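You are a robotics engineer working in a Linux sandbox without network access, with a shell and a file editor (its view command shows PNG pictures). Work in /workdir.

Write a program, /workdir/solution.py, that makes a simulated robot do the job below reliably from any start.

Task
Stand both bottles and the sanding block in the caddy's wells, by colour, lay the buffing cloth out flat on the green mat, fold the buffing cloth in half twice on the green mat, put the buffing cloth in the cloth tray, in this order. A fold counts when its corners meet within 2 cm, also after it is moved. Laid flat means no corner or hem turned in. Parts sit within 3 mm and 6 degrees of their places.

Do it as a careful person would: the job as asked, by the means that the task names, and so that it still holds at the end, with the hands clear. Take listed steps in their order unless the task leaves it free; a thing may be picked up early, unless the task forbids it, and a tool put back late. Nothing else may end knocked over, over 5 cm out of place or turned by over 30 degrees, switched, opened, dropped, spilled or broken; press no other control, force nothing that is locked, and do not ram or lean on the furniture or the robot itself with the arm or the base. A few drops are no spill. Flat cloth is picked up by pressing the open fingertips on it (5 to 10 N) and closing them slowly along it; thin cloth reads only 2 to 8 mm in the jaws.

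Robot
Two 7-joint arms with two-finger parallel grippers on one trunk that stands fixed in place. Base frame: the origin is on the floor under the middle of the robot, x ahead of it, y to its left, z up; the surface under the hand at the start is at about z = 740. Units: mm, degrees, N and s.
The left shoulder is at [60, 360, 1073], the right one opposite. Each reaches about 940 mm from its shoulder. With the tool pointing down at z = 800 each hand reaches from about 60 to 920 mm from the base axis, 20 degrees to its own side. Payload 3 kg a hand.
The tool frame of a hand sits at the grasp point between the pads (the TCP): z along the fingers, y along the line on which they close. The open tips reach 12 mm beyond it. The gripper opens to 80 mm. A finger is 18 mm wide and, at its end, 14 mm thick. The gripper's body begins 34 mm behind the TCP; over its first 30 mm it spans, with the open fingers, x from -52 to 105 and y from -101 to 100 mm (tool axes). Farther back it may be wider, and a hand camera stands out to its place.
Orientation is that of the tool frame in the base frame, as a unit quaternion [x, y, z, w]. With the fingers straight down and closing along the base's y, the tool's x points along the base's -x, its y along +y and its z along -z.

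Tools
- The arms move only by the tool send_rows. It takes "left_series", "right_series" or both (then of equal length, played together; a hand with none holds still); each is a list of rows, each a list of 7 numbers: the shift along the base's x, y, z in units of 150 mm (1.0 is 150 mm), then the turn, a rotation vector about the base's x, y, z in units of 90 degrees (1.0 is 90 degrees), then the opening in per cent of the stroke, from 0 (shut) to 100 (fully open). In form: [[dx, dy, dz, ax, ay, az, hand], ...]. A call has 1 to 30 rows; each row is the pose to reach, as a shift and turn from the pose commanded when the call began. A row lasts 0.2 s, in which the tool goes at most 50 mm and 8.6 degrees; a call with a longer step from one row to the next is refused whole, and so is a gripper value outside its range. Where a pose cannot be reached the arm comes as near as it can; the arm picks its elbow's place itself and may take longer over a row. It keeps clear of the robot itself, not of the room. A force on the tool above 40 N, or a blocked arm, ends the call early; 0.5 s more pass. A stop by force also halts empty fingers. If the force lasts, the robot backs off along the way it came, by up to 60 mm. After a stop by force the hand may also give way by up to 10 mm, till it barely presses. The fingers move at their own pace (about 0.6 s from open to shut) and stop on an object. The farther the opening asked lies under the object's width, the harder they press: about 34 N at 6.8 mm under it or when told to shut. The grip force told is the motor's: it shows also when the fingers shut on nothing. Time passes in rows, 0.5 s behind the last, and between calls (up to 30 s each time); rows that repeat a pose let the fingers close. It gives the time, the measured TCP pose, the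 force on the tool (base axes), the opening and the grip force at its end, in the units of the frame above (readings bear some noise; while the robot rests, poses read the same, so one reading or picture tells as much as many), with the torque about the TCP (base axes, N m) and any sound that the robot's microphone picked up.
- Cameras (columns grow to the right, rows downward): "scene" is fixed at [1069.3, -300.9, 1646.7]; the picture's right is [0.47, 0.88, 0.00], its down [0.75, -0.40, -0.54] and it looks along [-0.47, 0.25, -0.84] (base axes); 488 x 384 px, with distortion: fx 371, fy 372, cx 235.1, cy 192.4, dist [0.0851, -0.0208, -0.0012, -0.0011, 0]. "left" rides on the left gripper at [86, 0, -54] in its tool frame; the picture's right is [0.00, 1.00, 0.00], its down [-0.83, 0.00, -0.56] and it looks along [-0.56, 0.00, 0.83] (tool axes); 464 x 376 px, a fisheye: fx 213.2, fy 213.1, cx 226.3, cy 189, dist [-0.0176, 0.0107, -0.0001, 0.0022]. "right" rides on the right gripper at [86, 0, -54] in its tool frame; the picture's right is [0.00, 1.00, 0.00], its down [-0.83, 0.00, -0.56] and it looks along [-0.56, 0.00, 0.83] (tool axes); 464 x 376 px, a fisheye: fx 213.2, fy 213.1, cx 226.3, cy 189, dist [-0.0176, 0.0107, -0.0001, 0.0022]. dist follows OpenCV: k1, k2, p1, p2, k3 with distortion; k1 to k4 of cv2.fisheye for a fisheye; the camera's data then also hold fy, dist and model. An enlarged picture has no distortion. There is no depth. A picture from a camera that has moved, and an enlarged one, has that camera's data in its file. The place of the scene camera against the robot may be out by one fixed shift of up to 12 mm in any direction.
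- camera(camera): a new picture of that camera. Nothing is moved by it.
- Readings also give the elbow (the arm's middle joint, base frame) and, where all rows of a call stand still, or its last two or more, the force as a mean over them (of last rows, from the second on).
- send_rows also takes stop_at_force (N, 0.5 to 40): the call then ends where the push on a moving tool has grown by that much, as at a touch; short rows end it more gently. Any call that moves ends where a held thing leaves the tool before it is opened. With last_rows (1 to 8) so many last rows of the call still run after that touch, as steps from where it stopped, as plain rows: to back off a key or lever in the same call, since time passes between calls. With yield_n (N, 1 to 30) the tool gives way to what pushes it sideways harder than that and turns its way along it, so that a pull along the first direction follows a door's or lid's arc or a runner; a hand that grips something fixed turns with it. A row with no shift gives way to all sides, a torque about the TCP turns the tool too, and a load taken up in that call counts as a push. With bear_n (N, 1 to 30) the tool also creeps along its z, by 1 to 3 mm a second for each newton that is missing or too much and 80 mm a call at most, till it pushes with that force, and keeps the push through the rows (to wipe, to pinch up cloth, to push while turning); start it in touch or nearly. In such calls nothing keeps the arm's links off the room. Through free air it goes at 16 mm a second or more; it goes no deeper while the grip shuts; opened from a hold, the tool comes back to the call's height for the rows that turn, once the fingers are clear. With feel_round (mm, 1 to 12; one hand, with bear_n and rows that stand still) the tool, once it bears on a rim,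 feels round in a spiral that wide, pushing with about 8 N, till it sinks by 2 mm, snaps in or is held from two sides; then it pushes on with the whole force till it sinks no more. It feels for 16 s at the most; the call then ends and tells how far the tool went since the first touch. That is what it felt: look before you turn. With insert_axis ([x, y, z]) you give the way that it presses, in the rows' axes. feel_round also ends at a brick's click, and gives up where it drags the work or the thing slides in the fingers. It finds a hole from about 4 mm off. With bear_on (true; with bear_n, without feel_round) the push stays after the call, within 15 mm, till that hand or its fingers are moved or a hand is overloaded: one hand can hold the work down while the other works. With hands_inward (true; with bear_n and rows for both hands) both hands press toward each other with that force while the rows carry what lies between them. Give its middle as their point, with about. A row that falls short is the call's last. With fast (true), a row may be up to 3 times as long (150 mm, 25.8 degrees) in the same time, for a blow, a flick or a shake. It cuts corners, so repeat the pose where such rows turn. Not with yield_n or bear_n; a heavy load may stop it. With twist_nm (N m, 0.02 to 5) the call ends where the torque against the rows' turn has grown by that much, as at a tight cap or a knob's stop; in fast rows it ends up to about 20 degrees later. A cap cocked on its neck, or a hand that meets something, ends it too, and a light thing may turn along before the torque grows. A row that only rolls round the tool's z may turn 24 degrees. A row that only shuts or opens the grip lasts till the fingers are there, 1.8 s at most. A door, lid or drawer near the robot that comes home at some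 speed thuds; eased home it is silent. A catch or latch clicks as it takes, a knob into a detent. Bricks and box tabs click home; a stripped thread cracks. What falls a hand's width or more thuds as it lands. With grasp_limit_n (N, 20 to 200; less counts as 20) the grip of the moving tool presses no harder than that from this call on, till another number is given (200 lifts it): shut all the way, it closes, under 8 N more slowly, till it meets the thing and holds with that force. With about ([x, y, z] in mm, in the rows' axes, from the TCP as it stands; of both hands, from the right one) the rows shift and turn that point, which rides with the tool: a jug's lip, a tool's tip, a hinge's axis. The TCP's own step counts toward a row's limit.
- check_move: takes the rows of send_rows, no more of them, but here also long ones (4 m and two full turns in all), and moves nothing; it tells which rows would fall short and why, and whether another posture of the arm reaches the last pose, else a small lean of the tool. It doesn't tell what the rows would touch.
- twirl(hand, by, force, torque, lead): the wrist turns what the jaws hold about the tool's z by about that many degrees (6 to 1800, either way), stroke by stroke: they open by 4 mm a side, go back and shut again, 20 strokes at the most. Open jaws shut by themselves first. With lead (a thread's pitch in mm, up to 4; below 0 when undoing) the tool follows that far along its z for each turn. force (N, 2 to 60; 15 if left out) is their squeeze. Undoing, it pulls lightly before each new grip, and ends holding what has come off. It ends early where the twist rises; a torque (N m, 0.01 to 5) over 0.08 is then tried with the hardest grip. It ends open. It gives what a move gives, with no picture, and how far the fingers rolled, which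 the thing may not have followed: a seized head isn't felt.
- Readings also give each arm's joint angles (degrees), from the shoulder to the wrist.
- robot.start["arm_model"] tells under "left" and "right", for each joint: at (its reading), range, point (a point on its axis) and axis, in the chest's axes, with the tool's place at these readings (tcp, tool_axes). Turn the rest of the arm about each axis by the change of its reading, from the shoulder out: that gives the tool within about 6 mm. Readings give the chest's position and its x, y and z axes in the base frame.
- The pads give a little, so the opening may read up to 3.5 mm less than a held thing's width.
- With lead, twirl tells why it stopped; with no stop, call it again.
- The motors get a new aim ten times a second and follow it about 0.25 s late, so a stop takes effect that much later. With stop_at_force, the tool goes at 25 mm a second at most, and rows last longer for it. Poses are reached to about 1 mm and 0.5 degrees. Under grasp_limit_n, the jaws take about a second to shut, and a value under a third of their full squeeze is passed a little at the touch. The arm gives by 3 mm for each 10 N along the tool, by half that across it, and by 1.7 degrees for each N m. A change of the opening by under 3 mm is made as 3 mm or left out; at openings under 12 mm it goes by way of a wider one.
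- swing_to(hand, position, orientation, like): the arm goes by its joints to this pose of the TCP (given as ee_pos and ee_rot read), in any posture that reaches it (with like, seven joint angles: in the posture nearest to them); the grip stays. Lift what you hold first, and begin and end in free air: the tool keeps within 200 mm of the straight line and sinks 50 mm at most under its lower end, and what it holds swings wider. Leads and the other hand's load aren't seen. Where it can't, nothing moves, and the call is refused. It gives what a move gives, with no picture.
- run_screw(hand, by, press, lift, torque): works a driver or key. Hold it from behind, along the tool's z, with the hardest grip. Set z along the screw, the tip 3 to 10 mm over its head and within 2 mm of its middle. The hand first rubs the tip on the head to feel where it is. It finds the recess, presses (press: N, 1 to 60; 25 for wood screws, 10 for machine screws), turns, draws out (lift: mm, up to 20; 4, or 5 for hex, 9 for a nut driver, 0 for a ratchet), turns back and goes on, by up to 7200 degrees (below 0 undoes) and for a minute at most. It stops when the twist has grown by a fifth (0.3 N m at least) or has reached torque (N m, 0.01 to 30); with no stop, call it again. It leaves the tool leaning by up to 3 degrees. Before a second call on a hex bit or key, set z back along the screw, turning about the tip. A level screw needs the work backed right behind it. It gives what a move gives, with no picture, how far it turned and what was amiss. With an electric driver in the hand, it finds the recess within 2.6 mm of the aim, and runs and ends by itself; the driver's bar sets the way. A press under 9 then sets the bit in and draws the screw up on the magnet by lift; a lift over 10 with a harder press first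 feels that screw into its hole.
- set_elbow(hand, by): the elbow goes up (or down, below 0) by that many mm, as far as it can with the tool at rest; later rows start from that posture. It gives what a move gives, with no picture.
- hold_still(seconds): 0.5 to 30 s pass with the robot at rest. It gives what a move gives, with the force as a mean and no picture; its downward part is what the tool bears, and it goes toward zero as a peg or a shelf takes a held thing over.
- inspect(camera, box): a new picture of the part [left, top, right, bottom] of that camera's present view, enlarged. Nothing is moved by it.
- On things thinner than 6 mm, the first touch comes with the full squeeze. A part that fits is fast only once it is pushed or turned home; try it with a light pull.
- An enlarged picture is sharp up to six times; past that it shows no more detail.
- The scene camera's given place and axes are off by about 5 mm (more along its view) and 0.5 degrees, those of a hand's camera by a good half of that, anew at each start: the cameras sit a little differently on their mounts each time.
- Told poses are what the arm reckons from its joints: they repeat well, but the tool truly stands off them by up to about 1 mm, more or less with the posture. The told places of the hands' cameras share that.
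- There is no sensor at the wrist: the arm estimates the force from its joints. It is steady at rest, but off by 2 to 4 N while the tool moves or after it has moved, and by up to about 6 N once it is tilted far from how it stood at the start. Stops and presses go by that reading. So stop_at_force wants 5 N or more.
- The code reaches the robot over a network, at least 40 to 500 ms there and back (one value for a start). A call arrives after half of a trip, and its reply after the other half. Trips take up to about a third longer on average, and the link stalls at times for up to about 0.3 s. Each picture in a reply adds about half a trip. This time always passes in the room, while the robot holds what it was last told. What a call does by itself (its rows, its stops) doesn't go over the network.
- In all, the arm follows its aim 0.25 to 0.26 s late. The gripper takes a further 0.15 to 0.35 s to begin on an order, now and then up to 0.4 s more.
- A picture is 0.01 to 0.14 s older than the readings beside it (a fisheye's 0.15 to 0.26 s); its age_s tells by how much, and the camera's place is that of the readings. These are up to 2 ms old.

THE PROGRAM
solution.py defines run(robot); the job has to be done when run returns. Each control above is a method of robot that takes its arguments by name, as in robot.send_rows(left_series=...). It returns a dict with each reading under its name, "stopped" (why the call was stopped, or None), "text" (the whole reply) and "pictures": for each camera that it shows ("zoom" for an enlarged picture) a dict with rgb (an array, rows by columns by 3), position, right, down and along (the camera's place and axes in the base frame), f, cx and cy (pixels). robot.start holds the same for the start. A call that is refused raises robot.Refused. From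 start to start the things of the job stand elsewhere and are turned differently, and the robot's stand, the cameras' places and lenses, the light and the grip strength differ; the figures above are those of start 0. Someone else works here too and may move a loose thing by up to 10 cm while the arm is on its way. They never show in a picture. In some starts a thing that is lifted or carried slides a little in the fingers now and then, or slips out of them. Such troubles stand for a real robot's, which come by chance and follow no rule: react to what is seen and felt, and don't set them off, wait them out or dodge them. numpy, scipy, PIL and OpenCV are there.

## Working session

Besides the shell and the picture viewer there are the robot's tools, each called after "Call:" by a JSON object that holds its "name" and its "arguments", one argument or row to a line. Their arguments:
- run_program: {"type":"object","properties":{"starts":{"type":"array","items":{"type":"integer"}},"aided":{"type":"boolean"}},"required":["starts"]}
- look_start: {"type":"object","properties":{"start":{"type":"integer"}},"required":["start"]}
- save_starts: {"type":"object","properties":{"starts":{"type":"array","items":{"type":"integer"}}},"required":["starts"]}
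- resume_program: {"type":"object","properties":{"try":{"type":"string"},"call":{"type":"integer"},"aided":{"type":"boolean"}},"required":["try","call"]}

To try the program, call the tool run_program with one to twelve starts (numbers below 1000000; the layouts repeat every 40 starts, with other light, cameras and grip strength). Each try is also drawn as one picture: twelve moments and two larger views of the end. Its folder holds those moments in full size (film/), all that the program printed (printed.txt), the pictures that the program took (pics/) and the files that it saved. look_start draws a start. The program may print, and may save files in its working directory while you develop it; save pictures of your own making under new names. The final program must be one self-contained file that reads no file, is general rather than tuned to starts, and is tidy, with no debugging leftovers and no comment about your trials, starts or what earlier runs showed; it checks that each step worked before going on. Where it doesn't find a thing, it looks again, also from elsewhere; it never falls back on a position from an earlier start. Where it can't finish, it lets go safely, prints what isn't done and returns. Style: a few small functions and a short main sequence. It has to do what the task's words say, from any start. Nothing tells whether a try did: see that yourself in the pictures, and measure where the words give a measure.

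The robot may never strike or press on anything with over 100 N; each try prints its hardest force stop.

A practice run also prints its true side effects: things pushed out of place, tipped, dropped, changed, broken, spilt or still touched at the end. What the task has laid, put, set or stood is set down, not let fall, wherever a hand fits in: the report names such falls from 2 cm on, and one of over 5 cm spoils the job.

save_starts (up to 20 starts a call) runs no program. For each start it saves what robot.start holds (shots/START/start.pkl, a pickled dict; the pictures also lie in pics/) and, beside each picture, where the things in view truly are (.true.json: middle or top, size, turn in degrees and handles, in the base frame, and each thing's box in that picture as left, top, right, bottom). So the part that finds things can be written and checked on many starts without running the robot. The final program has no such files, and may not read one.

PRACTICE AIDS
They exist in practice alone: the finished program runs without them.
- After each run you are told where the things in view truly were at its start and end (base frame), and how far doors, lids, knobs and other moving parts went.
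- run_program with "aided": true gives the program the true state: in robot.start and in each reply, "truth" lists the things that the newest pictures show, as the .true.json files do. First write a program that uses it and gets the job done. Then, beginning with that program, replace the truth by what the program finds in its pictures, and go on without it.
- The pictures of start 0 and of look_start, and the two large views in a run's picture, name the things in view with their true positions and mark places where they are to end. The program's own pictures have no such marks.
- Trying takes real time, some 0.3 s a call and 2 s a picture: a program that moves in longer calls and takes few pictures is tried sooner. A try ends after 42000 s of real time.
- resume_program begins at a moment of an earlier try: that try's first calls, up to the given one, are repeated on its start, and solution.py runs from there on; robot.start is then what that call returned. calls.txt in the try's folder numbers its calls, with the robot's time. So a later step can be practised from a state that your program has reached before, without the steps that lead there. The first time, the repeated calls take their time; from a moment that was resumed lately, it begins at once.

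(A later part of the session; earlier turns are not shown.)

```bash
cd /workdir; cat src/e_hold.py src/h_main.py dev/q.py dev/k8.py dev/n0.py
```

```text
# ---------------------------------------------------------------- holding the cloth

FINGER = 13.0           # thickness of a fingertip
SHY = 5.0               # a scoop's outer fingertip lands this far off the edge


def holds(rig, hands):
    return all(rig.opening(h) > 0.8 for h in hands)


def tipped(q, lean):
    """The pose with the whole hand turned about a level axis."""
    turned_to = Rot.from_rotvec([lean[1], -lean[0], 0], degrees=True) * tool_rot(q)
    axis = turned_to.apply([0, 0, 1])
    q = changed(q, lean=unit(axis[:2]) * np.degrees(np.arccos(np.clip(-axis[2], -1, 1))))
    return changed(q, yaw=q[3] - (tool_rot(q).inv() * turned_to).as_rotvec(degrees=True)[2])


def resting(q, floor):
    """The pose at the height at which the lowest edge of the fingertips is on a floor."""
    return changed(q, z=floor + np.abs(tool_rot(q).as_matrix()[2]) @ [9, q[6] / 2 + FINGER, TIP])


def pair_poses(middle, z, angle, width, lean=(0, 0), gap=0.0):
    """Both hands on a line that runs at this angle from the right one to the left one, cameras outward.
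    Hands that are close lean apart."""
    apart = np.clip((220 - width) / 5, 0, 22)
    return {h: tipped(pose(middle + SIDE[h] * width / 2 * way(angle), z, angle - 90 - 90 * SIDE[h],
                           -SIDE[h] * apart * way(angle), gap), lean) for h in HANDS}


def strain(poses, obstacles, exact=False):
    """The awkwardness of one hand's pose or of both, with what it costs to have one hand behind the other."""
    taken = {h: q if exact else leaned_out(h, q) for h, q in poses.items()}
    cost = sum(awkwardness(h, q, obstacles) + 0.3 * norm(q[4:6] - poses[h][4:6]) + q[2] - poses[h][2]
               for h, q in taken.items())
    if len(poses) > 1:
        left, right = poses['left'], poses['right']
        limit = 98 - 0.085 * (left[0] + right[0] - 1200) - 0.03 * (left[2] - MAT)
        cost += 0.16 * max(0, abs(wrap(heading(left - right) - 90)) + 28 - limit) ** 2
    return cost


def carry(rig, stations, **how):
    """Takes the holding hands through stations of poses. Tells whether they got there with the cloth."""
    stopped = rig.move({h: [s[h] for s in stations] for h in stations[0]}, **{'step': 30, **how})
    return not stopped and holds(rig, stations[0])


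def swing(middle, angle, goal, goal_angle, z, width):
    return [pair_poses(middle + (goal - middle) * t, z, angle + (goal_angle - angle) * t, width)
            for t in np.linspace(0, 1, 2 + int(abs(goal_angle - angle) / 8))]


def touch_down(rig, spots, depth):
    """Sets the open fingertips gently on the mat, or on cloth that is at most this deep."""
    for h in spots:
        make_way(rig, h)
    if (rig.move({h: [changed(rig.aim[h], z=max(rig.aim[h][2], OVER)), changed(q, z=OVER)] for h, q in spots.items()})
            or rig.move({h: [resting(q, MAT + 70), resting(q, MAT + depth + 14), resting(q, MAT + depth + 4)]
                         for h, q in spots.items()}, step=30, exact=True)):
        return False
    for h, q in spots.items():
        rig.move({h: [resting(q, MAT - 1.5)]}, step=1.4, exact=True, stop_at_force=12)
    for h, q in spots.items():
        rig.grip([h], [q[6]] * 2, bear_n=7)
    log('  pressed', [(round(float(rig.pos(h)[2] - resting(q, MAT)[2]), 1), rig.read[h + '_ft_force'][2], round(float(rig.rot(h).inv().apply(rig.read[h + '_moment'])[0]), 2)) for h, q in spots.items()])
    return True


def shut(rig, hands):
    """Closes the fingers slowly, and eases their press on the mat as they meet. Tells whether they hold the cloth."""
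    for _ in range(3):
        gap = min(rig.opening(h) for h in hands)
        if gap < 22 or not rig.grip(hands, np.linspace(gap - 6, 12, int(gap / 7))):
            break
    rig.read = rig.robot.send_rows(**{h + '_series': [[0, 0, up / 150, 0, 0, 0, 0] for up in (1, 2, 2, 2.5, 3, 3)]
                                      for h in hands}, grasp_limit_n=30)
    if rig.read['stopped']:
        rig.grip(hands, [0])
    for h in hands:
        rig.aim[h] = rig.measured(h, 0)
    log('  shut', [rig.opening(h) for h in hands], 'call', rig.robot.calls)
    return holds(rig, hands)


def pinch(rig, spots, depth):
    """Presses the open fingertips on the cloth and closes them along it, which raises a ridge in its top layer."""
    return touch_down(rig, spots, depth) and shut(rig, spots)


def scooping(q, inward, depth, gap):
    """From the pose in which the fingers end shut: the one at this opening that has the inner fingertip
    on cloth of this depth and the outer one on the mat."""
    slope = depth / (FINGER + max(gap, 20))
    q = tipped(changed(q, xy=q[:2] - gap / 2 * inward, gap=gap), np.degrees(slope) * inward)
    return changed(q, z=MAT + depth - slope * gap / 2 + np.abs(tool_rot(q).as_matrix()[2]) @ [9, 0, TIP])


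def level(rig, hand, inward):
    """Tilts a hand till both fingertips bear alike. Returns how much higher the inner one is."""
    gap = rig.aim[hand][6]
    for _ in range(5):
        rig.grip([hand], [gap] * 3, bear_n=14)
        force = np.array(rig.read[hand + '_ft_force'])
        moment = 1000 * np.array(rig.read[hand + '_moment']) + np.cross([0, 0, TIP], force)
        bias = moment[:2] @ left_of(inward) / max(force[2], 3) / (gap + FINGER) * 2
        log('  level', hand, round(bias, 2))
        if abs(bias) < 0.42:
            break
        turn = 0.7 * np.clip(bias, -1, 1) * left_of(inward) / 90
        rig.read = rig.robot.send_rows(**{hand + '_series': [[0, 0, 0, *turn.tolist(), 0, gap / 0.8]]})
    axis = rig.rot(hand).apply([0, 1, 0])
    return axis[2] * np.sign(axis[:2] @ inward) * (gap + FINGER)


def slide(rig, paths, ease=0.0):
    """Takes hands that press on the cloth through poses, counted from where they are. The fingers lag, so they are a row ahead."""
    rig.read = rig.robot.send_rows(**{
        h + '_series': [row(path[0][:3], tool_rot(path[0]), changed(a, z=a[2] + ease, gap=b[6]))
                        for a, b in zip(path, path[1:] + path[-1:])] for h, path in paths.items()})
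    for h, path in paths.items():
        rig.aim[h] = rig.measured(h, path[-1][6])


def pin(rig, spots, inward, depth, gap):
    """Sets the inner fingertip of each hand on the cloth and the outer one beside its edge. Returns the cloth's depths."""
    if touch_down(rig, {h: scooping(q, inward, depth, gap) for h, q in spots.items()}, 3):
        return {h: level(rig, h, inward) for h in spots}
    return None


def gather(rig, spots, inward, depths, gap):
    """Slides the outer fingertips along the mat up to the pinning ones, which takes all layers at the edge."""
    slide(rig, {h: [scooping(q, inward, depths[h], g) for g in np.linspace(gap, 12, int(gap / 4))] for h, q in spots.items()}, 1.5)
    return shut(rig, spots)


def scoop(rig, spots, inward, depth, gap):
    depths = pin(rig, spots, inward, depth, gap)
    return depths and gather(rig, spots, inward, depths, gap)


def scoop_old(rig, spots, inward, depth, gap):
    paths = {h: [scooping(q, inward, depth, g) for g in np.linspace(gap, 12, int(gap / 5))] for h, q in spots.items()}
    if not touch_down(rig, {h: path[0] for h, path in paths.items()}, 3):
        return False
    log('  depth old', gap)
    rig.read = rig.robot.send_rows(**{h + '_series': [row(path[0][:3], tool_rot(path[0]), q) for q in path[1:]]
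                                      for h, path in paths.items()})
    return shut(rig, spots)


def smooth(rig, edge, inward, depth, reach=70, gaps=(12, 78), tilt=-2.3):
    """Unrolls an edge that is curled up: the inner fingertip pins the cloth this far from it, while the outer one
    sweeps over it through these openings."""
    def sweeps(hand, turn, lean):
        q = pose(xy, 0, yaw_for(hand, xy, heading(inward) + turn), lean * left_of(inward))
        paths = [[resting(tipped(changed(q, xy=xy - gap / 2 * inward, gap=gap), tilt * inward), MAT) for gap in np.linspace(*ends, 10)]
                 for ends in itertools.pairwise(gaps)]
        cost = max(awkwardness(hand, p, rig.obstacles) for p in paths[-1][::3]) + abs(lean) + 5 * (hand != nearer_hand(xy))
        return cost, hand, paths

    xy = edge + reach * inward
    cost, hand, paths = min(itertools.starmap(sweeps, itertools.product(HANDS, (90, -90), (0, 15, -15, 30, -30))), key=first)
    log('  smooth', hand, edge.round(), round(cost))
    if cost < 140:
        if touch_down(rig, {hand: paths[0][0]}, depth + 3):
            for path in paths:
                slide(rig, {hand: path})
        rig.rise(hand, MAT + 70)


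def nudge(rig, xy, inward, shift, floor):
    """Slides the cloth at a point near a corner along under the shut fingertips."""
    shift = shift * min(1, 35 / norm(shift))
    options = [(awkwardness(h, q, rig.obstacles) + tilt + turn % 180 / 9 + 9 * (h != nearer_hand(xy)), h, q)
               for h in HANDS for turn in range(0, 360, 90) for tilt in (0, 15, 30)
               for q in [resting(pose(xy, 0, yaw_for(h, xy, heading(inward) + turn), tilt * outward(h, xy), 0), floor)]]
    _, hand, q = min(options, key=lambda o: o[0] + 0.02 * abs(o[2][3] - rig.aim[o[1]][3]))
    make_way(rig, hand)
    if not (rig.move({hand: [changed(rig.aim[hand], z=max(rig.aim[hand][2], OVER)), changed(q, z=OVER)]})
            or rig.move({hand: [changed(q, z=q[2] + 30), changed(q, z=q[2] + 9)]}, step=30, hold=1, exact=True)):
        f0 = rig.read[hand + '_ft_force'][2]  # DBG
        rig.move({hand: [changed(q, z=q[2] + 1)]}, step=0.9, exact=True, stop_at_force=5)
        log('  nudge', shift.round(), round(rig.pos(hand)[2] - q[2], 1), f0, rig.read[hand + '_ft_force'][2])
        slide(rig, {hand: [changed(q, xy=xy + t * shift) for t in np.linspace(0, 1, 4 + int(norm(shift) / 4))]}, -1)
    rig.rise(hand, floor + 80)
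    rig.aim[hand][6] = 80


def let_go(rig, hands, gap=30):
    """Opens the fingers and draws them back."""
    gap = max(gap, *(rig.aim[h][6] for h in hands))
    rig.grip(hands, [gap, gap])
    ways = {}
    for h in hands:
        q = rig.measured(h, gap)
        q[:3] -= 40 * finger_way(q)
        ways[h] = [q, changed(q, z=q[2] + 60)]
    rig.move(ways, step=25)


def put_down(rig, mat):
    """Lowers whatever still hangs in a hand onto the mat and lets go."""
    for hand in sorted(HANDS, key=lambda h: (holds(rig, [h]), h == nearer_hand(mat.centre))):
        if rig.aim[hand][6] < 1:
            q = rig.measured(hand, 0)
            if holds(rig, [hand]) and q[2] > MAT + 60 and rig.aim[OTHER[hand]][6] > 1:
                rig.move({h: [changed(rig.aim[h], xy=rig.pos(h)[:2] + [0, 70 * SIDE[h]], z=rig.pos(h)[2])] for h in HANDS})
                park(rig, [OTHER[hand]])
                q = changed(q, xy=mat.at(*np.clip(mat.local(q[:2]), -80, 40)), lean=(0, 0))
                rig.move({hand: [q, changed(q, z=MAT + 60)]}, step=30)
            let_go(rig, [hand])


# ---------------------------------------------------------------- the job

def find_tray(rig, tray, caddy):
    """Looks where the tray stands now, and notes its rim and the caddy as the things to keep clear of."""
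    cam = look_down(rig, nearer_hand(tray.centre), tray.centre, 230)
    tray = find_sheet([cam], 'blue', TRAY_SIZE, TRAY_RIM - 3) or survey(rig, tray)[1]
    rim = [[*tray.at(*p), TRAY_RIM] for t in np.linspace(-105, 105, 15) for edge in (-105, 105) for p in ((t, edge), (edge, t))]
    rig.obstacles = np.vstack([caddy, rim])
    log('tray', (tray.centre - rig.robot.T['cloth tray_top']['top'][:2]).round(), round(wrap(tray.angle - rig.robot.T['cloth tray_top']['yaw'], 90)))
    return tray


def do_cloth(rig, mat, tray, caddy):
    """Spreads the cloth, folds it twice and stows it. Where a step goes wrong, it is spread anew."""
    side, open_corner = int(np.sign(mat.local(tray.centre)[1])), None
    for attempts_left in range(11, -1, -1):
        try:
            tray = find_tray(rig, tray, caddy)
            sheet, open_corner = spread_cloth(rig, mat, tray, open_corner), None
            dbg_flat(rig, mat, sheet, side)
            open_corner = mat.at(-190, -side * HALF)
            ends = fold_once(rig, mat, sheet, side)
            folded = fold_again(rig, mat, ends)
            tray = find_tray(rig, tray, caddy)
            open_corner = tray.at(-HALF / 2, -side * HALF / 2)
            stow(rig, mat, tray, *folded)
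            dbg_done(rig)
            return
        except Failed as problem:
            dbg_failed(rig, problem)
            put_down(rig, mat)
            if not attempts_left:
                raise


def run(robot):
    robot = Spy(robot)  # DBG
    rig = Rig(robot)
    robot.rig = rig  # DBG
    try:
        mat, tray = survey(rig)
        rig.obstacles = caddy = fill_caddy(rig, mat, tray)
        for hand in HANDS:
            mat = measure_mat(rig, hand, mat)
        rig.mat_dbg = (mat.centre, mat.angle, mat.size)  # DBG
        do_cloth(rig, mat, tray, caddy)
    except (Failed, robot.Refused) as problem:
        print('The job is not done:', problem)
    park(rig)

def begin(robot,m=None):
    robot=Spy(robot); rig=Rig(robot); robot.rig=rig
    t=truth(robot.start,'green mat'); mat=Rect(t['top'],wrap(t['yaw'],90),MAT_SIZE); rig.mat_dbg=(mat.centre,mat.angle,mat.size)
    t=truth(robot.start,'cloth tray','top'); rig.tray=Rect(t['top'],t['yaw'],(210,210)); robot.keep(robot.start); rig.obstacles=fake_obstacles(rig,mat,rig.tray)
    return rig,mat
def fake_obstacles(rig,mat,tray):
    T=rig.robot.T; parts=make_parts(); sd=-np.sign(mat.local(tray.centre)[1]); caddy=np.array([*mat.at(-70*sd,270*sd),BENCH,mat.angle+90+90*sd])
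    P=[put(p.shape.skin,p.seat(caddy)) for p in parts]+[put(p.shape.skin,[*T[p.name]['centre'][:2],BENCH,T[p.name]['yaw']]) for p in parts if p.name in T]
    P.append([[*tray.at(*p),TRAY_RIM] for t in np.linspace(-105,105,15) for e in (-105,105) for p in ((t,e),(e,t))])
    return np.vstack(P)
def state(rig,mat,name,xy=None,half=200):
    v=see_cloth(rig,mat,mat.at(-50,0) if xy is None else xy,half); dbg(rig,name,v); return Quad(v.outline)
def dbg_side(rig,xy,half=90):
    hand=nearer_hand(xy); _n[0]+=1; cv2.imwrite(f'd{_n[0]:02d}_s.png',picture(rig,hand,put(box_body(2*half,2*half,0,25),[*xy,MAT,0]))['rgb'][::-1,::-1,::-1])
def stack(rig,e,o):
    C=corners(rig)[rig.order]; return ' '.join(f'{(c-C[0])[:2]@e:.0f},{(c-C[0])[:2]@o:.0f},{c[2]-C[0][2]:.0f}' for c in C[1:])+f' => {spread_of(rig)}'
def dbg_stack(rig,S,G):
    cams,corner,inward,floor=S.dbg,S.origin[:2],-S.axes[1,:2],S.origin[2]
    _n[0]+=1; C=corners(rig); side=rig.side; e,o=(way(heading(-inward)+s*side*45) for s in (1,-1))
    near=np.linalg.norm(C[:,:2]-corner,axis=1)<130; kind='tray' if floor>MAT else 'square' if near.sum()>2 else 'strip'
    if kind=='strip':
        e,o=(e,o) if o[0]<e[0] else (-o,e); top=list(rig.top); low=[i for i in range(4) if i not in top]; f=lambda i:C[i,:2]@e
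        rig.order=[max(low,key=f),max(top,key=f),min(top,key=f),min(low,key=f)]
    O=rig.order; ids=O if kind!='strip' else O[:2] if near[O[0]] else O[:1:-1]; base=C[ids[0]]
    F=lambda c:f'{(c-base)[:2]@e:.0f},{(c-base)[:2]@o:.0f},{c[2]-base[2]:.0f}'
    pickle.dump(dict(cams=cams,cam=cams[1],c=corner,inward=inward,C=C,order=O,ids=ids,floor=floor,e=e,o=o),open(f'c{_n[0]:03d}_{kind}.pkl','wb'))
    E=np.linalg.norm(G.mean(0)-C[list(ids)][::-1],axis=1); err=''.join(f' e{n}{v:.0f}' for n,v in zip('tshb' if len(E)>2 else 'tb',E) if v>7)
    log('RESULT',kind+('' if kind!='strip' else 'B' if ids[0]==O[0] else 'A'),' '.join(F(C[i]) for i in ids[1:])+(' =%d/%d~%.0f'%(*spread_of(rig),np.median(apart(G))) if kind!='strip' else '')+(f' n{100*S.neat:.0f}' if S.neat<(0.93 if kind!='strip' else 0.85) else '')+err,'@',rig.robot.calls)
def cycle(rig,mat,tray,sheet):
    side=rig.side=int(np.sign(mat.local(tray.centre)[1])); rig.top=np.argsort(corners(rig)[:,0])[:2]
    ends=fold_once(rig,mat,sheet,side); rig.open_corner=ends[1][0,:2]
    square,lead=fold_again(rig,mat,ends); rig.open_corner=tray.at(-70,-70*side)
    stow(rig,mat,tray,square,lead); log('RESULT DONE',spread_of(rig))
BUDGET=2600
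class TimeUp(Failed): pass
def dbg_flat(rig,mat,sheet,side):
    rig.side=side; rig.top=np.argsort(corners(rig)[:,:2]@(sheet.middles[1]-sheet.middles[3]))[:2]
    log('RESULT flat',np.round(sheet.spans),round(sheet.blunt),round(sheet.ragged),rig.truth_cloth['lies_open'],rig.truth_cloth['top_z'],'call',rig.robot.calls,'real',round(time.time()-_T0))
def dbg_done(rig):
    log('RESULT DONE',spread_of(rig),'real',round(time.time()-_T0))
def dbg_failed(rig,problem):
    log('RESULT FAILED',problem,'real',round(time.time()-_T0))
    if time.time()-_T0>BUDGET: raise Failed('time')
def dbg_ridge(rig,mat,strip,away): log('RESULT ridge @',rig.robot.calls)
def dbg_clamp(rig,away):
    snap(rig,min(HANDS,key=lambda h:rig.pos(h)[:2]@away),'clamp',45); log('RESULT clamp',[rig.opening(h) for h in HANDS],'@',rig.robot.calls)
def dbg_smooth(rig,view,quad):
    if time.time()-_T0>BUDGET+1700: raise Failed('time')
    if quad.matches(CLOTH - 6, CLOTH - 6, 32): log('RESULT smooth',len(flaws(view,quad)),f'curl {view.curls().max():.2f} area {view.area/CLOTH**2:.3f}',round(quad.blunt),round(quad.ragged),rig.truth_cloth['lies_open'],rig.truth_cloth['top_z'],f'd{_n[0]}','@',rig.robot.calls)
def dbg_end(rig,hand,e,name):
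    snap(rig,hand,name,70); o=left_of(e)*np.sign(e[1]); log('RESULT',name,stack(rig,e,o).split(' =>')[0]+('' if name not in('spine','laid') else f' w{rig.opening(hand)}'))
def dbg_tips(rig,view,tips):
    _n[0]+=1; p=view.plan; im=p.rgb[:,:,::-1].copy(); px=lambda k:tuple(((np.array(k[:2])-p.origin)/p.grain).astype(int).tolist())
    for i,c in zip(rig.order,((0,0,255),(0,255,255),(255,128,0),(255,0,255))): cv2.circle(im,px(corners(rig)[i]),2,c,1)
    for t in tips: cv2.drawMarker(im,px(t),(255,255,255),0,5)
    cv2.imwrite(f'd{_n[0]:02d}_tips.png',im[50:-50,50:-50])
def dbg_think(rig,c,shift):
    C=corners(rig)[rig.order[::-1]]; E=(c-C)[:,:2]; E=E-np.median(E,0)
    log('RESULT think',f'{apart(c[:,:2]):.0f}/{apart(c):.0f}',' '.join(f'e{"tshb"[i]}{norm(E[i]):.0f}' for i in range(4) if norm(E[i])>6))
def dbg_look(rig,e,name):
    rig.robot.camera(camera='scene'); o=left_of(e)*np.sign(e[1]); log('RESULT',name,stack(rig,e,o).split(' =>')[0])
def dbg_curl(rig,S):
    _n[0]+=1; C=corners(rig); k=np.linalg.norm(C-S.origin,axis=1).argmin()
    pickle.dump(dict(cams=S.dbg,c=S.origin[:2],inward=-S.axes[1,:2],C=C,ids=[k],floor=MAT),open(f'k{_n[0]:03d}_flat.pkl','wb'))
    log('RESULT curl',f'{k}:{C[k,2]-743:.0f}~{S.curl:.0f}','@',rig.robot.calls)
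BUDGET=0
def require(c,p):
    if not c and ('not meet' in p or 'turned in' in p): log('RESULT WOULD',p.split()[-3])
    elif not c: raise Failed(p)
def side_pic(rig,hand,xy,name='v',w=200,h=70,z0=0):
    _n[0]+=1; cv2.imwrite(f'd{_n[0]:02d}_{name}.png',picture(rig,hand,put(box_body(w,w,z0,h),[*xy,MAT,0]))['rgb'][::-1,::-1,::-1])
def setup(robot):
    rig,mat=begin(robot); side=rig.side=int(np.sign(mat.local(rig.tray.centre)[1]))
    strip=folded_shape(rig,mat,mat.at(-70,0),CLOTH); a,b=strip.corners[[3,0]][::side]; C=corners(rig)
    e=unit(b-a); ia=np.argsort(C[:,:2]@e); top,sec=ia[:2]; bot=[i for i in ia[2:] if (i-top)%2][0]; th=[i for i in ia[2:] if i!=bot][0]
    rig.order=[bot,th,sec,top]; rig.top=[th,sec]
    return rig,mat,strip,C[top,:2],C[bot,:2]
def watch_from(rig,eye,xy,d,dist=300,slant=64):
    v=view_pose([*xy,MAT],dist,yaw_for(eye,xy,heading(d)),slant=slant); rig.move({eye:[changed(v,z=1000),v]})
def watch_from(rig,eye,xy,d,dist=330,slant=44,lean=22):
    v=view_pose([*xy,MAT],dist,yaw_for(eye,xy,heading(d)),lean*d,slant); rig.move({eye:[changed(v,z=1050),v]})
def setup4(robot):
    """a twice folded cloth: order by height is not safe, so give it by ORDER"""
    rig,mat=begin(robot); rig.side=int(np.sign(mat.local(rig.tray.centre)[1])); return rig,mat
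def show(rig,name):
    rig.robot.camera(camera='scene'); log('RESULT',name,corners(rig).round().astype(int).tolist(),spread_of(rig),rig.truth_cloth['lies_open'],rig.truth_cloth['top_z'],round(time.time()-_T0))
def press(rig,xy,yaw,secs=0,n=8):
    h=nearer_hand(xy); q=resting(pose(xy,0,yaw_for(h,xy,yaw,180),gap=0),MAT); make_way(rig,h)
    rig.move({h:[changed(rig.aim[h],z=max(rig.aim[h][2],850)),changed(q,z=850),changed(q,z=q[2]+10)]},step=30); rig.move({h:[changed(q,z=q[2])]},step=1.2,stop_at_force=n)
    if secs: rig.read=rig.robot.hold_still(seconds=secs)
    rig.rise(h,850)
```

```bash
cd /workdir; cat src/f_spread.py
```

```text
# ---------------------------------------------------------------- spreading the cloth

TIP_GAP = 56.0          # opening for a pinch at a point of the outline
HEM_GAP, HEM_DEPTH = 38.0, 1.3      # scoop at a hem
END = 16                # from a corner to the middle of a scoop, along the hem
SPARE = 42              # the same for a whole hem: a grip would leave the corners curled
WIDTH = CLOTH - 2 * SPARE


class Hem:
    """A straight stretch of the outline that begins at a corner, with the two points at which it would be lifted.
    The side runs anticlockwise if sense is 1."""

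    def __init__(self, side, sense, length, whole, cost):
        self.holds = a, b = side[[SPARE, length - SPARE] if whole else [END, length - (END if length > 110 else 8)]]
        self.tip, self.whole, self.cost, self.spots = side[0], whole, cost, None
        self.middle, self.width, self.inward = (a + b) / 2, norm(b - a), sense * left_of(unit(b - a))
        self.angle = 90 + wrap(heading(b - a) - 90, 180)
        self.facing = np.sign(-self.inward @ left_of(way(self.angle)))


def likely_hems(view, quad):
    """The sides of a cloth that is nearly open; else the straight edges that cast little shadow, unlike folds."""
    if quad.matches(CLOTH - 6, CLOTH - 6, 32):
        for i in range(4):
            a, b = quad.corners[i - 1], quad.corners[i]
            length = int(norm(b - a))
            side = view.outline[np.linalg.norm(np.linspace(a, b, length)[:, None] - view.outline, axis=2).argmin(1)]
            yield Hem(side, 1, length, True, 60 + 2 * (CLOTH - length + norm(side[0] - a) + norm(side[-1] - b)))
    for corner, k in itertools.product(view.corners, (0, 1)):
        side = corner.sides[k]
        far = min(view.corners, key=lambda c: norm(c.tip - side[:int(CLOTH)][-1]))
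        span = norm(far.tip - corner.tip)
        bulge = np.abs((side[:int(span) + 1] - corner.tip) @ left_of(unit(far.tip - corner.tip))).max()
        whole = CLOTH - 24 < span < CLOTH + 12 and bulge < 16
        length = int(span) if whole else min(corner.lengths[k], int(CLOTH))
        light = corner.lights[k][8:max(length - 15, 25)].mean()
        if length >= 100 and light > 0.885 and (corner.doubt < 60 or length > 200):
            cost = 0.6 * (CLOTH - length) + 1500 * max(0, 0.95 - light) + corner.doubt + (far.doubt if whole else 80)
            yield Hem(side, 1 - 2 * k, length, whole, cost)


def step_cost(mat, points):
    """What it costs to have fingertips slide where they could catch the mat's edge."""
    return np.interp(mat.inset(points), (-60, -42, 12, 28), (0, 40, 40, 0)).sum()


def hem_grasp(mat, obstacles, middle, inward, width):
    """The cost and the poses, if there are any, of a scoop with both hands at a hem; they tilt along it where that helps."""
    angle, best = 90 + wrap(heading(inward), 180), (200, None)
    for tilt in (0, 7, -7, 16, -16, 26, -26):
        if best[0] > 25 + abs(tilt):
            spots = pair_poses(middle + (HEM_GAP - SHY) * inward, MAT + 15, angle, width, tilt * way(angle))
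            cost = max(strain({h: scooping(q, inward, HEM_DEPTH, gap) for h, q in spots.items()}, obstacles, True)
                       for gap in (HEM_GAP, 0))
            best = (cost + abs(tilt), spots) if cost < min(130, best[0] - abs(tilt)) else best
    return best[0] + step_cost(mat, [middle + s * width / 2 * way(angle) for s in (1, -1)]), best[1]


def hem_options(mat, view, obstacles):
    for hem in likely_hems(view, Quad(view.outline)):
        cost, hem.spots = hem_grasp(mat, obstacles, hem.middle, hem.inward, hem.width)
        if hem.spots:
            yield cost + hem.cost, hem


def trail_stations(centre, lead, angle, drag, width):
    """Lays a cloth that hangs by its hem, from the lower edge on. Dragging that edge unrolls what is tucked under it."""
    return [pair_poses(centre + run * lead, MAT + z, angle, width) for run, z in
            ((-150 - drag, 320), (-150 - drag, 285), (-125 - drag, 255), (112, 22))]


def overhang(mat, centre, angle, size):
    """How far a rectangle of cloth would stick out over the mat's edge; below zero it lies within."""
    return -mat.inset(put(box_body(*size, 0, 0), [*centre, 0, angle])[:, :2]).min()


def edge_cost(mat, centre, angle):
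    return np.interp(overhang(mat, centre, angle, (CLOTH, CLOTH)), (-40, -10, 10, 100), (0, 25, 130, 300))


def easiest_lay(lays, width, obstacles):
    return min(((cost + sum(strain(s, obstacles) for s in trail_stations(*lay, width)[::3]), lay) for cost, lay in lays), key=first)


def next_hem_cost(mat, obstacles, centre, out):
    """How hard it would be to take the hem on one side of a cloth that lies open round a point."""
    aside = np.abs(mat.local(put(box_body(CLOTH, CLOTH, 0, 0), [*centre, 0, heading(out)])[:, :2])[:, 1]).max()
    return (1.5 * hem_grasp(mat, obstacles, centre + (HALF + 10) * out, -out, WIDTH)[0] + max(0, aside - 200)
            + 0.1 * norm(centre - mat.centre))


def square_lays(mat, hem):
    """Ways to lay the cloth out on the mat by a whole hem, the same side up."""
    for angle, u, v, drag in itertools.product(mat.angle + np.arange(30, 151, 15), (0, -15, -30), (-35, 0, 35), (10, 35, 70)):
        if 40 < angle < 140:
            yield edge_cost(mat, mat.at(u, v), angle) + 0.5 * (70 - drag), (mat.at(u, v), hem.facing * left_of(way(angle)), angle, drag)


def turning_lays(mat, obstacles):
    """Ways to turn the cloth over by a whole hem, so that the opposite hem can be taken next."""
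    for angle, u, v in itertools.product(mat.angle + np.array([75, 90, 105]), (0, -15, -35, -110, -140), (-50, -25, 0, 25, 50)):
        cost = next_hem_cost(mat, obstacles, mat.at(u, v), way(angle + 90)) + edge_cost(mat, mat.at(u, v), angle)
        yield cost, (mat.at(u, v), way(angle - 90), angle, 70)


def slanting_lays(mat, obstacles, hem):
    """Ways to lay the cloth by part of a hem so that the held corner's other hem, which hangs straight, can be taken next."""
    for angle, u, v in itertools.product((38, 52, 128, 142), (0, -50, -100, -140), (-40, 0, 40)):
        out = way(angle) * np.sign((hem.holds[0] - hem.middle) @ way(hem.angle))
        cost = next_hem_cost(mat, obstacles, mat.at(u, v), out)
        for side in (1, -1):
            yield cost + 40 * (side != hem.facing), (mat.at(u, v) + (HALF - norm(hem.tip - hem.middle)) * out, side * left_of(way(angle)), angle, 25)


def trail_by_hem(rig, hem, centre, lead, angle, drag):
    """Scoops up a hem at two points, lifts the cloth clear and lays it down again."""
    lift = [pair_poses(hem.middle + 60 * hem.inward, MAT + 150, hem.angle, hem.width),
            *swing(hem.middle + 90 * hem.inward, hem.angle, centre - (150 + drag) * lead, angle, MAT + 320, hem.width)]
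    return (scoop_old(rig, hem.spots, hem.inward, HEM_DEPTH, HEM_GAP) and carry(rig, lift, step=35, hold=5)
            and carry(rig, trail_stations(centre, lead, angle, drag, hem.width)[1:]))


def lane_cost(mat, obstacles, centre, angle):
    """How hard it would be to take the hems that may show once the cloth is drawn out along a line."""
    cost = 2 * max(0, np.abs(mat.local([centre + s * 200 * way(angle) for s in (1, -1)])[:, 1]).max() - 185)
    cost += 4 * max(0, 125 - np.linalg.norm(obstacles - [*(centre + 180 * way(angle)), MAT + 90], axis=1).min())
    for side, (run, slant, length, chance) in itertools.product((1, -1), ((-190, 45, 130, 0.4), (190, 165, CLOTH, 0.2))):
        along = way(angle + side * slant)
        middle = centre + run * way(angle) + length / 2 * along
        cost += chance * hem_grasp(mat, obstacles, middle, side * np.sign(run) * left_of(along), min(length - 2 * END, WIDTH))[0]
    return cost + 0.1 * norm(centre - mat.centre)


def pinch_points(view, sideways):
    """Places for a pinch, with the way inward and a cost. The cloth is taken by a far corner; but if it is drawn out
    along its diagonal already, by the middle of a side."""
    reach = np.linalg.norm(view.outline - view.centre, axis=1)
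    along = (view.outline - view.centre) @ unit(view.outline[reach.argmax()] - view.centre)
    if np.ptp(along) > 345 and view.area < 0.6 * CLOTH ** 2:
        log('  across')
        for i in range(0, len(along), 25):
            if abs(along[i]) < 70:
                yield view.outline[i] - 22 * view.normal[i], -view.normal[i], abs(along[i]) - reach[i]
    else:
        for c in view.corners:
            inset = np.clip(20 / np.tan(np.radians(c.sharpness / 2)), 20, 35) if sideways else 22
            yield c.tip + inset * c.inward, c.inward, max(0, c.sharpness - 90) - norm(c.tip - view.centre) - 300 * np.mean(c.light)


def tip_options(mat, view, obstacles, lane, variant):
    """Ways to lift the cloth by one point of its outline and to draw it along a lane, so that its farthest corner
    trails behind. The variants differ in how it is pinched and how it is turned as it hangs."""
    lead = way(lane[1])
    start = lane[0] - 210 * lead
    for (xy, inward, extra), hand, flip in itertools.product(pinch_points(view, variant % 2), HANDS, (0, 180)):
        turn = flip + 90 * (variant % 2)
        yaw = yaw_for(hand, xy, heading(inward) + turn)
        cost, spot = min(((awkwardness(hand, q, obstacles) + norm(q[4:6]), q) for q in
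                          (resting(pose(xy, 0, yaw, tilt * way(yaw), TIP_GAP), MAT) for tilt in (0, 20, -20))), key=first)
        top = pose(start, MAT + 440, yaw_for(hand, lane[0], heading(-lead) + turn + 55 * (variant // 2 % 3)), gap=0)
        path = [changed(spot, xy=xy + 60 * inward, z=MAT + 260, gap=0), top, changed(top, z=top[2] - 45),
                changed(top, xy=start + 50 * lead, z=top[2] - 85), changed(top, xy=start + 390 * lead, z=MAT + 35)]
        cost += sum(strain({hand: q}, obstacles) + max(0, -SIDE[hand] * q[1] - 100) for q in path[1::3])
        yield cost + extra + step_cost(mat, [xy]), (hand, spot, path)


def trail_by_tip(rig, hand, spot, path):
    stations = [{hand: q} for q in path]
    return pinch(rig, {hand: spot}, 10) and carry(rig, stations[:2], step=45, hold=5) and carry(rig, stations[2:])


def lies_flat(mat, view):
    on_mat = np.mean(mat.inset(view.plan.points[view.mask.ravel(), :2]) > 0)
    return Quad(view.outline).matches(CLOTH, CLOTH, 14) and min(on_mat, view.area / CLOTH ** 2) > 0.965


def flaws(view, quad):
    """The blunt corners and rolled hems of an open cloth: a point of the edge and the way inward for each."""
    found = [(c, quad.inward(c)) for c in quad.corners if np.linalg.norm(view.outline - c, axis=1).min() > 8]
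    curls = view.curls()
    for i in np.argsort(-curls)[:np.sum(curls > 0.2)]:
        middle = min(quad.middles, key=lambda m: norm(m - view.outline[i]))
        inward = unit(quad.centre - middle)
        edge = middle + np.clip((view.outline[i] - middle) @ left_of(inward), 26 - HALF, HALF - 26) * left_of(inward)
        if all(norm(edge - other) > 60 for other, _ in found):
            found.append((edge, inward))
    return found[:4]


def slack_lines(view, quad):
    """The lines across an open cloth that waves have shortened most: by how much, and their two ends."""
    lines = []
    for k, share in itertools.product((0, 1), (0.09, 0.5, 0.91)):
        c = np.roll(quad.corners, k, axis=0)
        a, b = (view.outline[np.linalg.norm(view.outline - p, axis=1).argmin()] for p in c[[0, 3]] + share * (c[[1, 2]] - c[[0, 3]]))
        lines.append((CLOTH - norm(b - a), a, b))
    log('  slack', [round(line[0]) for line in lines])
    return [line for line in sorted(lines, key=first, reverse=True)[:3] if line[0] > 7]


def smooth_out(rig, mat, tray, view):
    """Unrolls the edges of a cloth that is nearly flat, and draws out its waves. Returns a new view of it."""
    for turn in range(4):
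        quad = Quad(view.outline)
        dbg_smooth(rig, view, quad)
        if (not quad.matches(CLOTH - 10, CLOTH - 10, 36) or mat.inset(quad.middles).min() < -15
                or turn > 1 and lies_flat(mat, view)):
            break
        edges, lines = ([], slack_lines(view, quad)) if turn % 2 else (flaws(view, quad), [])
        for edge, inward in edges:
            smooth(rig, edge, inward, HEM_DEPTH)
        for slack, a, b in lines:
            for end, inward in ((a, unit(b - a)), (b, unit(a - b))):
                nudge(rig, end + 24 * inward, inward, -min(slack + 3, 22) * inward, MAT)
        if edges or lines:
            view = find_cloth(rig, mat, tray)
            dbg(rig, 'topc', view)
    return view


def spread_cloth(rig, mat, tray, corner=None):
    """Lifts and lays the cloth till it lies flat on the mat. A folded cloth is first taken at its open corner.
    Returns its sides."""
    obstacles = rig.obstacles
    lanes = sorted(((mat.at(u, v), mat.angle + turn) for u in (0, -60, -120, -170) for v in (-50, 0, 50)
                    for turn in range(-90, 91, 30)), key=lambda lane: lane_cost(mat, obstacles, *lane))
    missed, by_tip, by_hem, by_whole = [], 0, 0 if corner is None else 99, 0

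    def penalty(xy):
        return 170 * sum(norm(xy[:2] - m[:2]) < 45 for m in missed) + (0 if corner is None or by_tip else 9 * norm(xy[:2] - corner))

    for attempt in range(45):
        view = find_cloth(rig, mat, tray)
        dbg(rig, 'top', view)
        view = smooth_out(rig, mat, tray, view)
        if lies_flat(mat, view):
            return Quad(view.outline)
        cost, hem = min(((c + penalty(h.middle), h) for c, h in hem_options(mat, view, obstacles)), key=first, default=(np.inf, None))
        by_hem += 1
        if cost > 330 + 5 * attempt or by_hem > (16 if view.area > 0.8 * CLOTH ** 2 else 3):
            lane = lanes[by_tip % 3]
            hand, spot, path = min(tip_options(mat, view, obstacles, lane, by_tip), key=lambda o: o[0] + penalty(o[1][1]))[1]
            log('  -> tip', '.', mat.local(lane[0]).round(), round(lane[1] - mat.angle))
            done, place, by_tip, by_hem, by_whole = trail_by_tip(rig, hand, spot, path), spot, by_tip + 1, 0, 0
        else:
            by_whole = (by_whole + 1) % 4 if hem.whole else 0
            lays = turning_lays(mat, obstacles) if by_whole else slanting_lays(mat, obstacles, hem)
            if by_whole % 2:
                lays = itertools.chain(square_lays(mat, hem), ((c + (600 if hem.facing > 0 else 80), lay) for c, lay in lays))
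            c2, lay = easiest_lay(lays, hem.width, obstacles)
            log('  ->', ('slant', 'SQUARE', 'turn', 'SQUARE')[by_whole], f'{cost:.0f}w{hem.width:.0f}', hem.middle.round(), round(hem.angle), round(c2), mat.local(lay[0]).round(), round(heading(lay[1])), round(lay[2]), lay[3])
            done, place = trail_by_hem(rig, hem, *lay), hem.middle
        held = [rig.pos(h)[:2] for h in HANDS if rig.aim[h][6] < 1]
        if done:
            let_go(rig, [h for h in HANDS if rig.aim[h][6] < 1])
        missed = (held if by_hem == 0 and by_tip % 4 != 1 else []) if done else missed + [place]
        put_down(rig, mat)
    raise Failed('the cloth does not lie flat')
```

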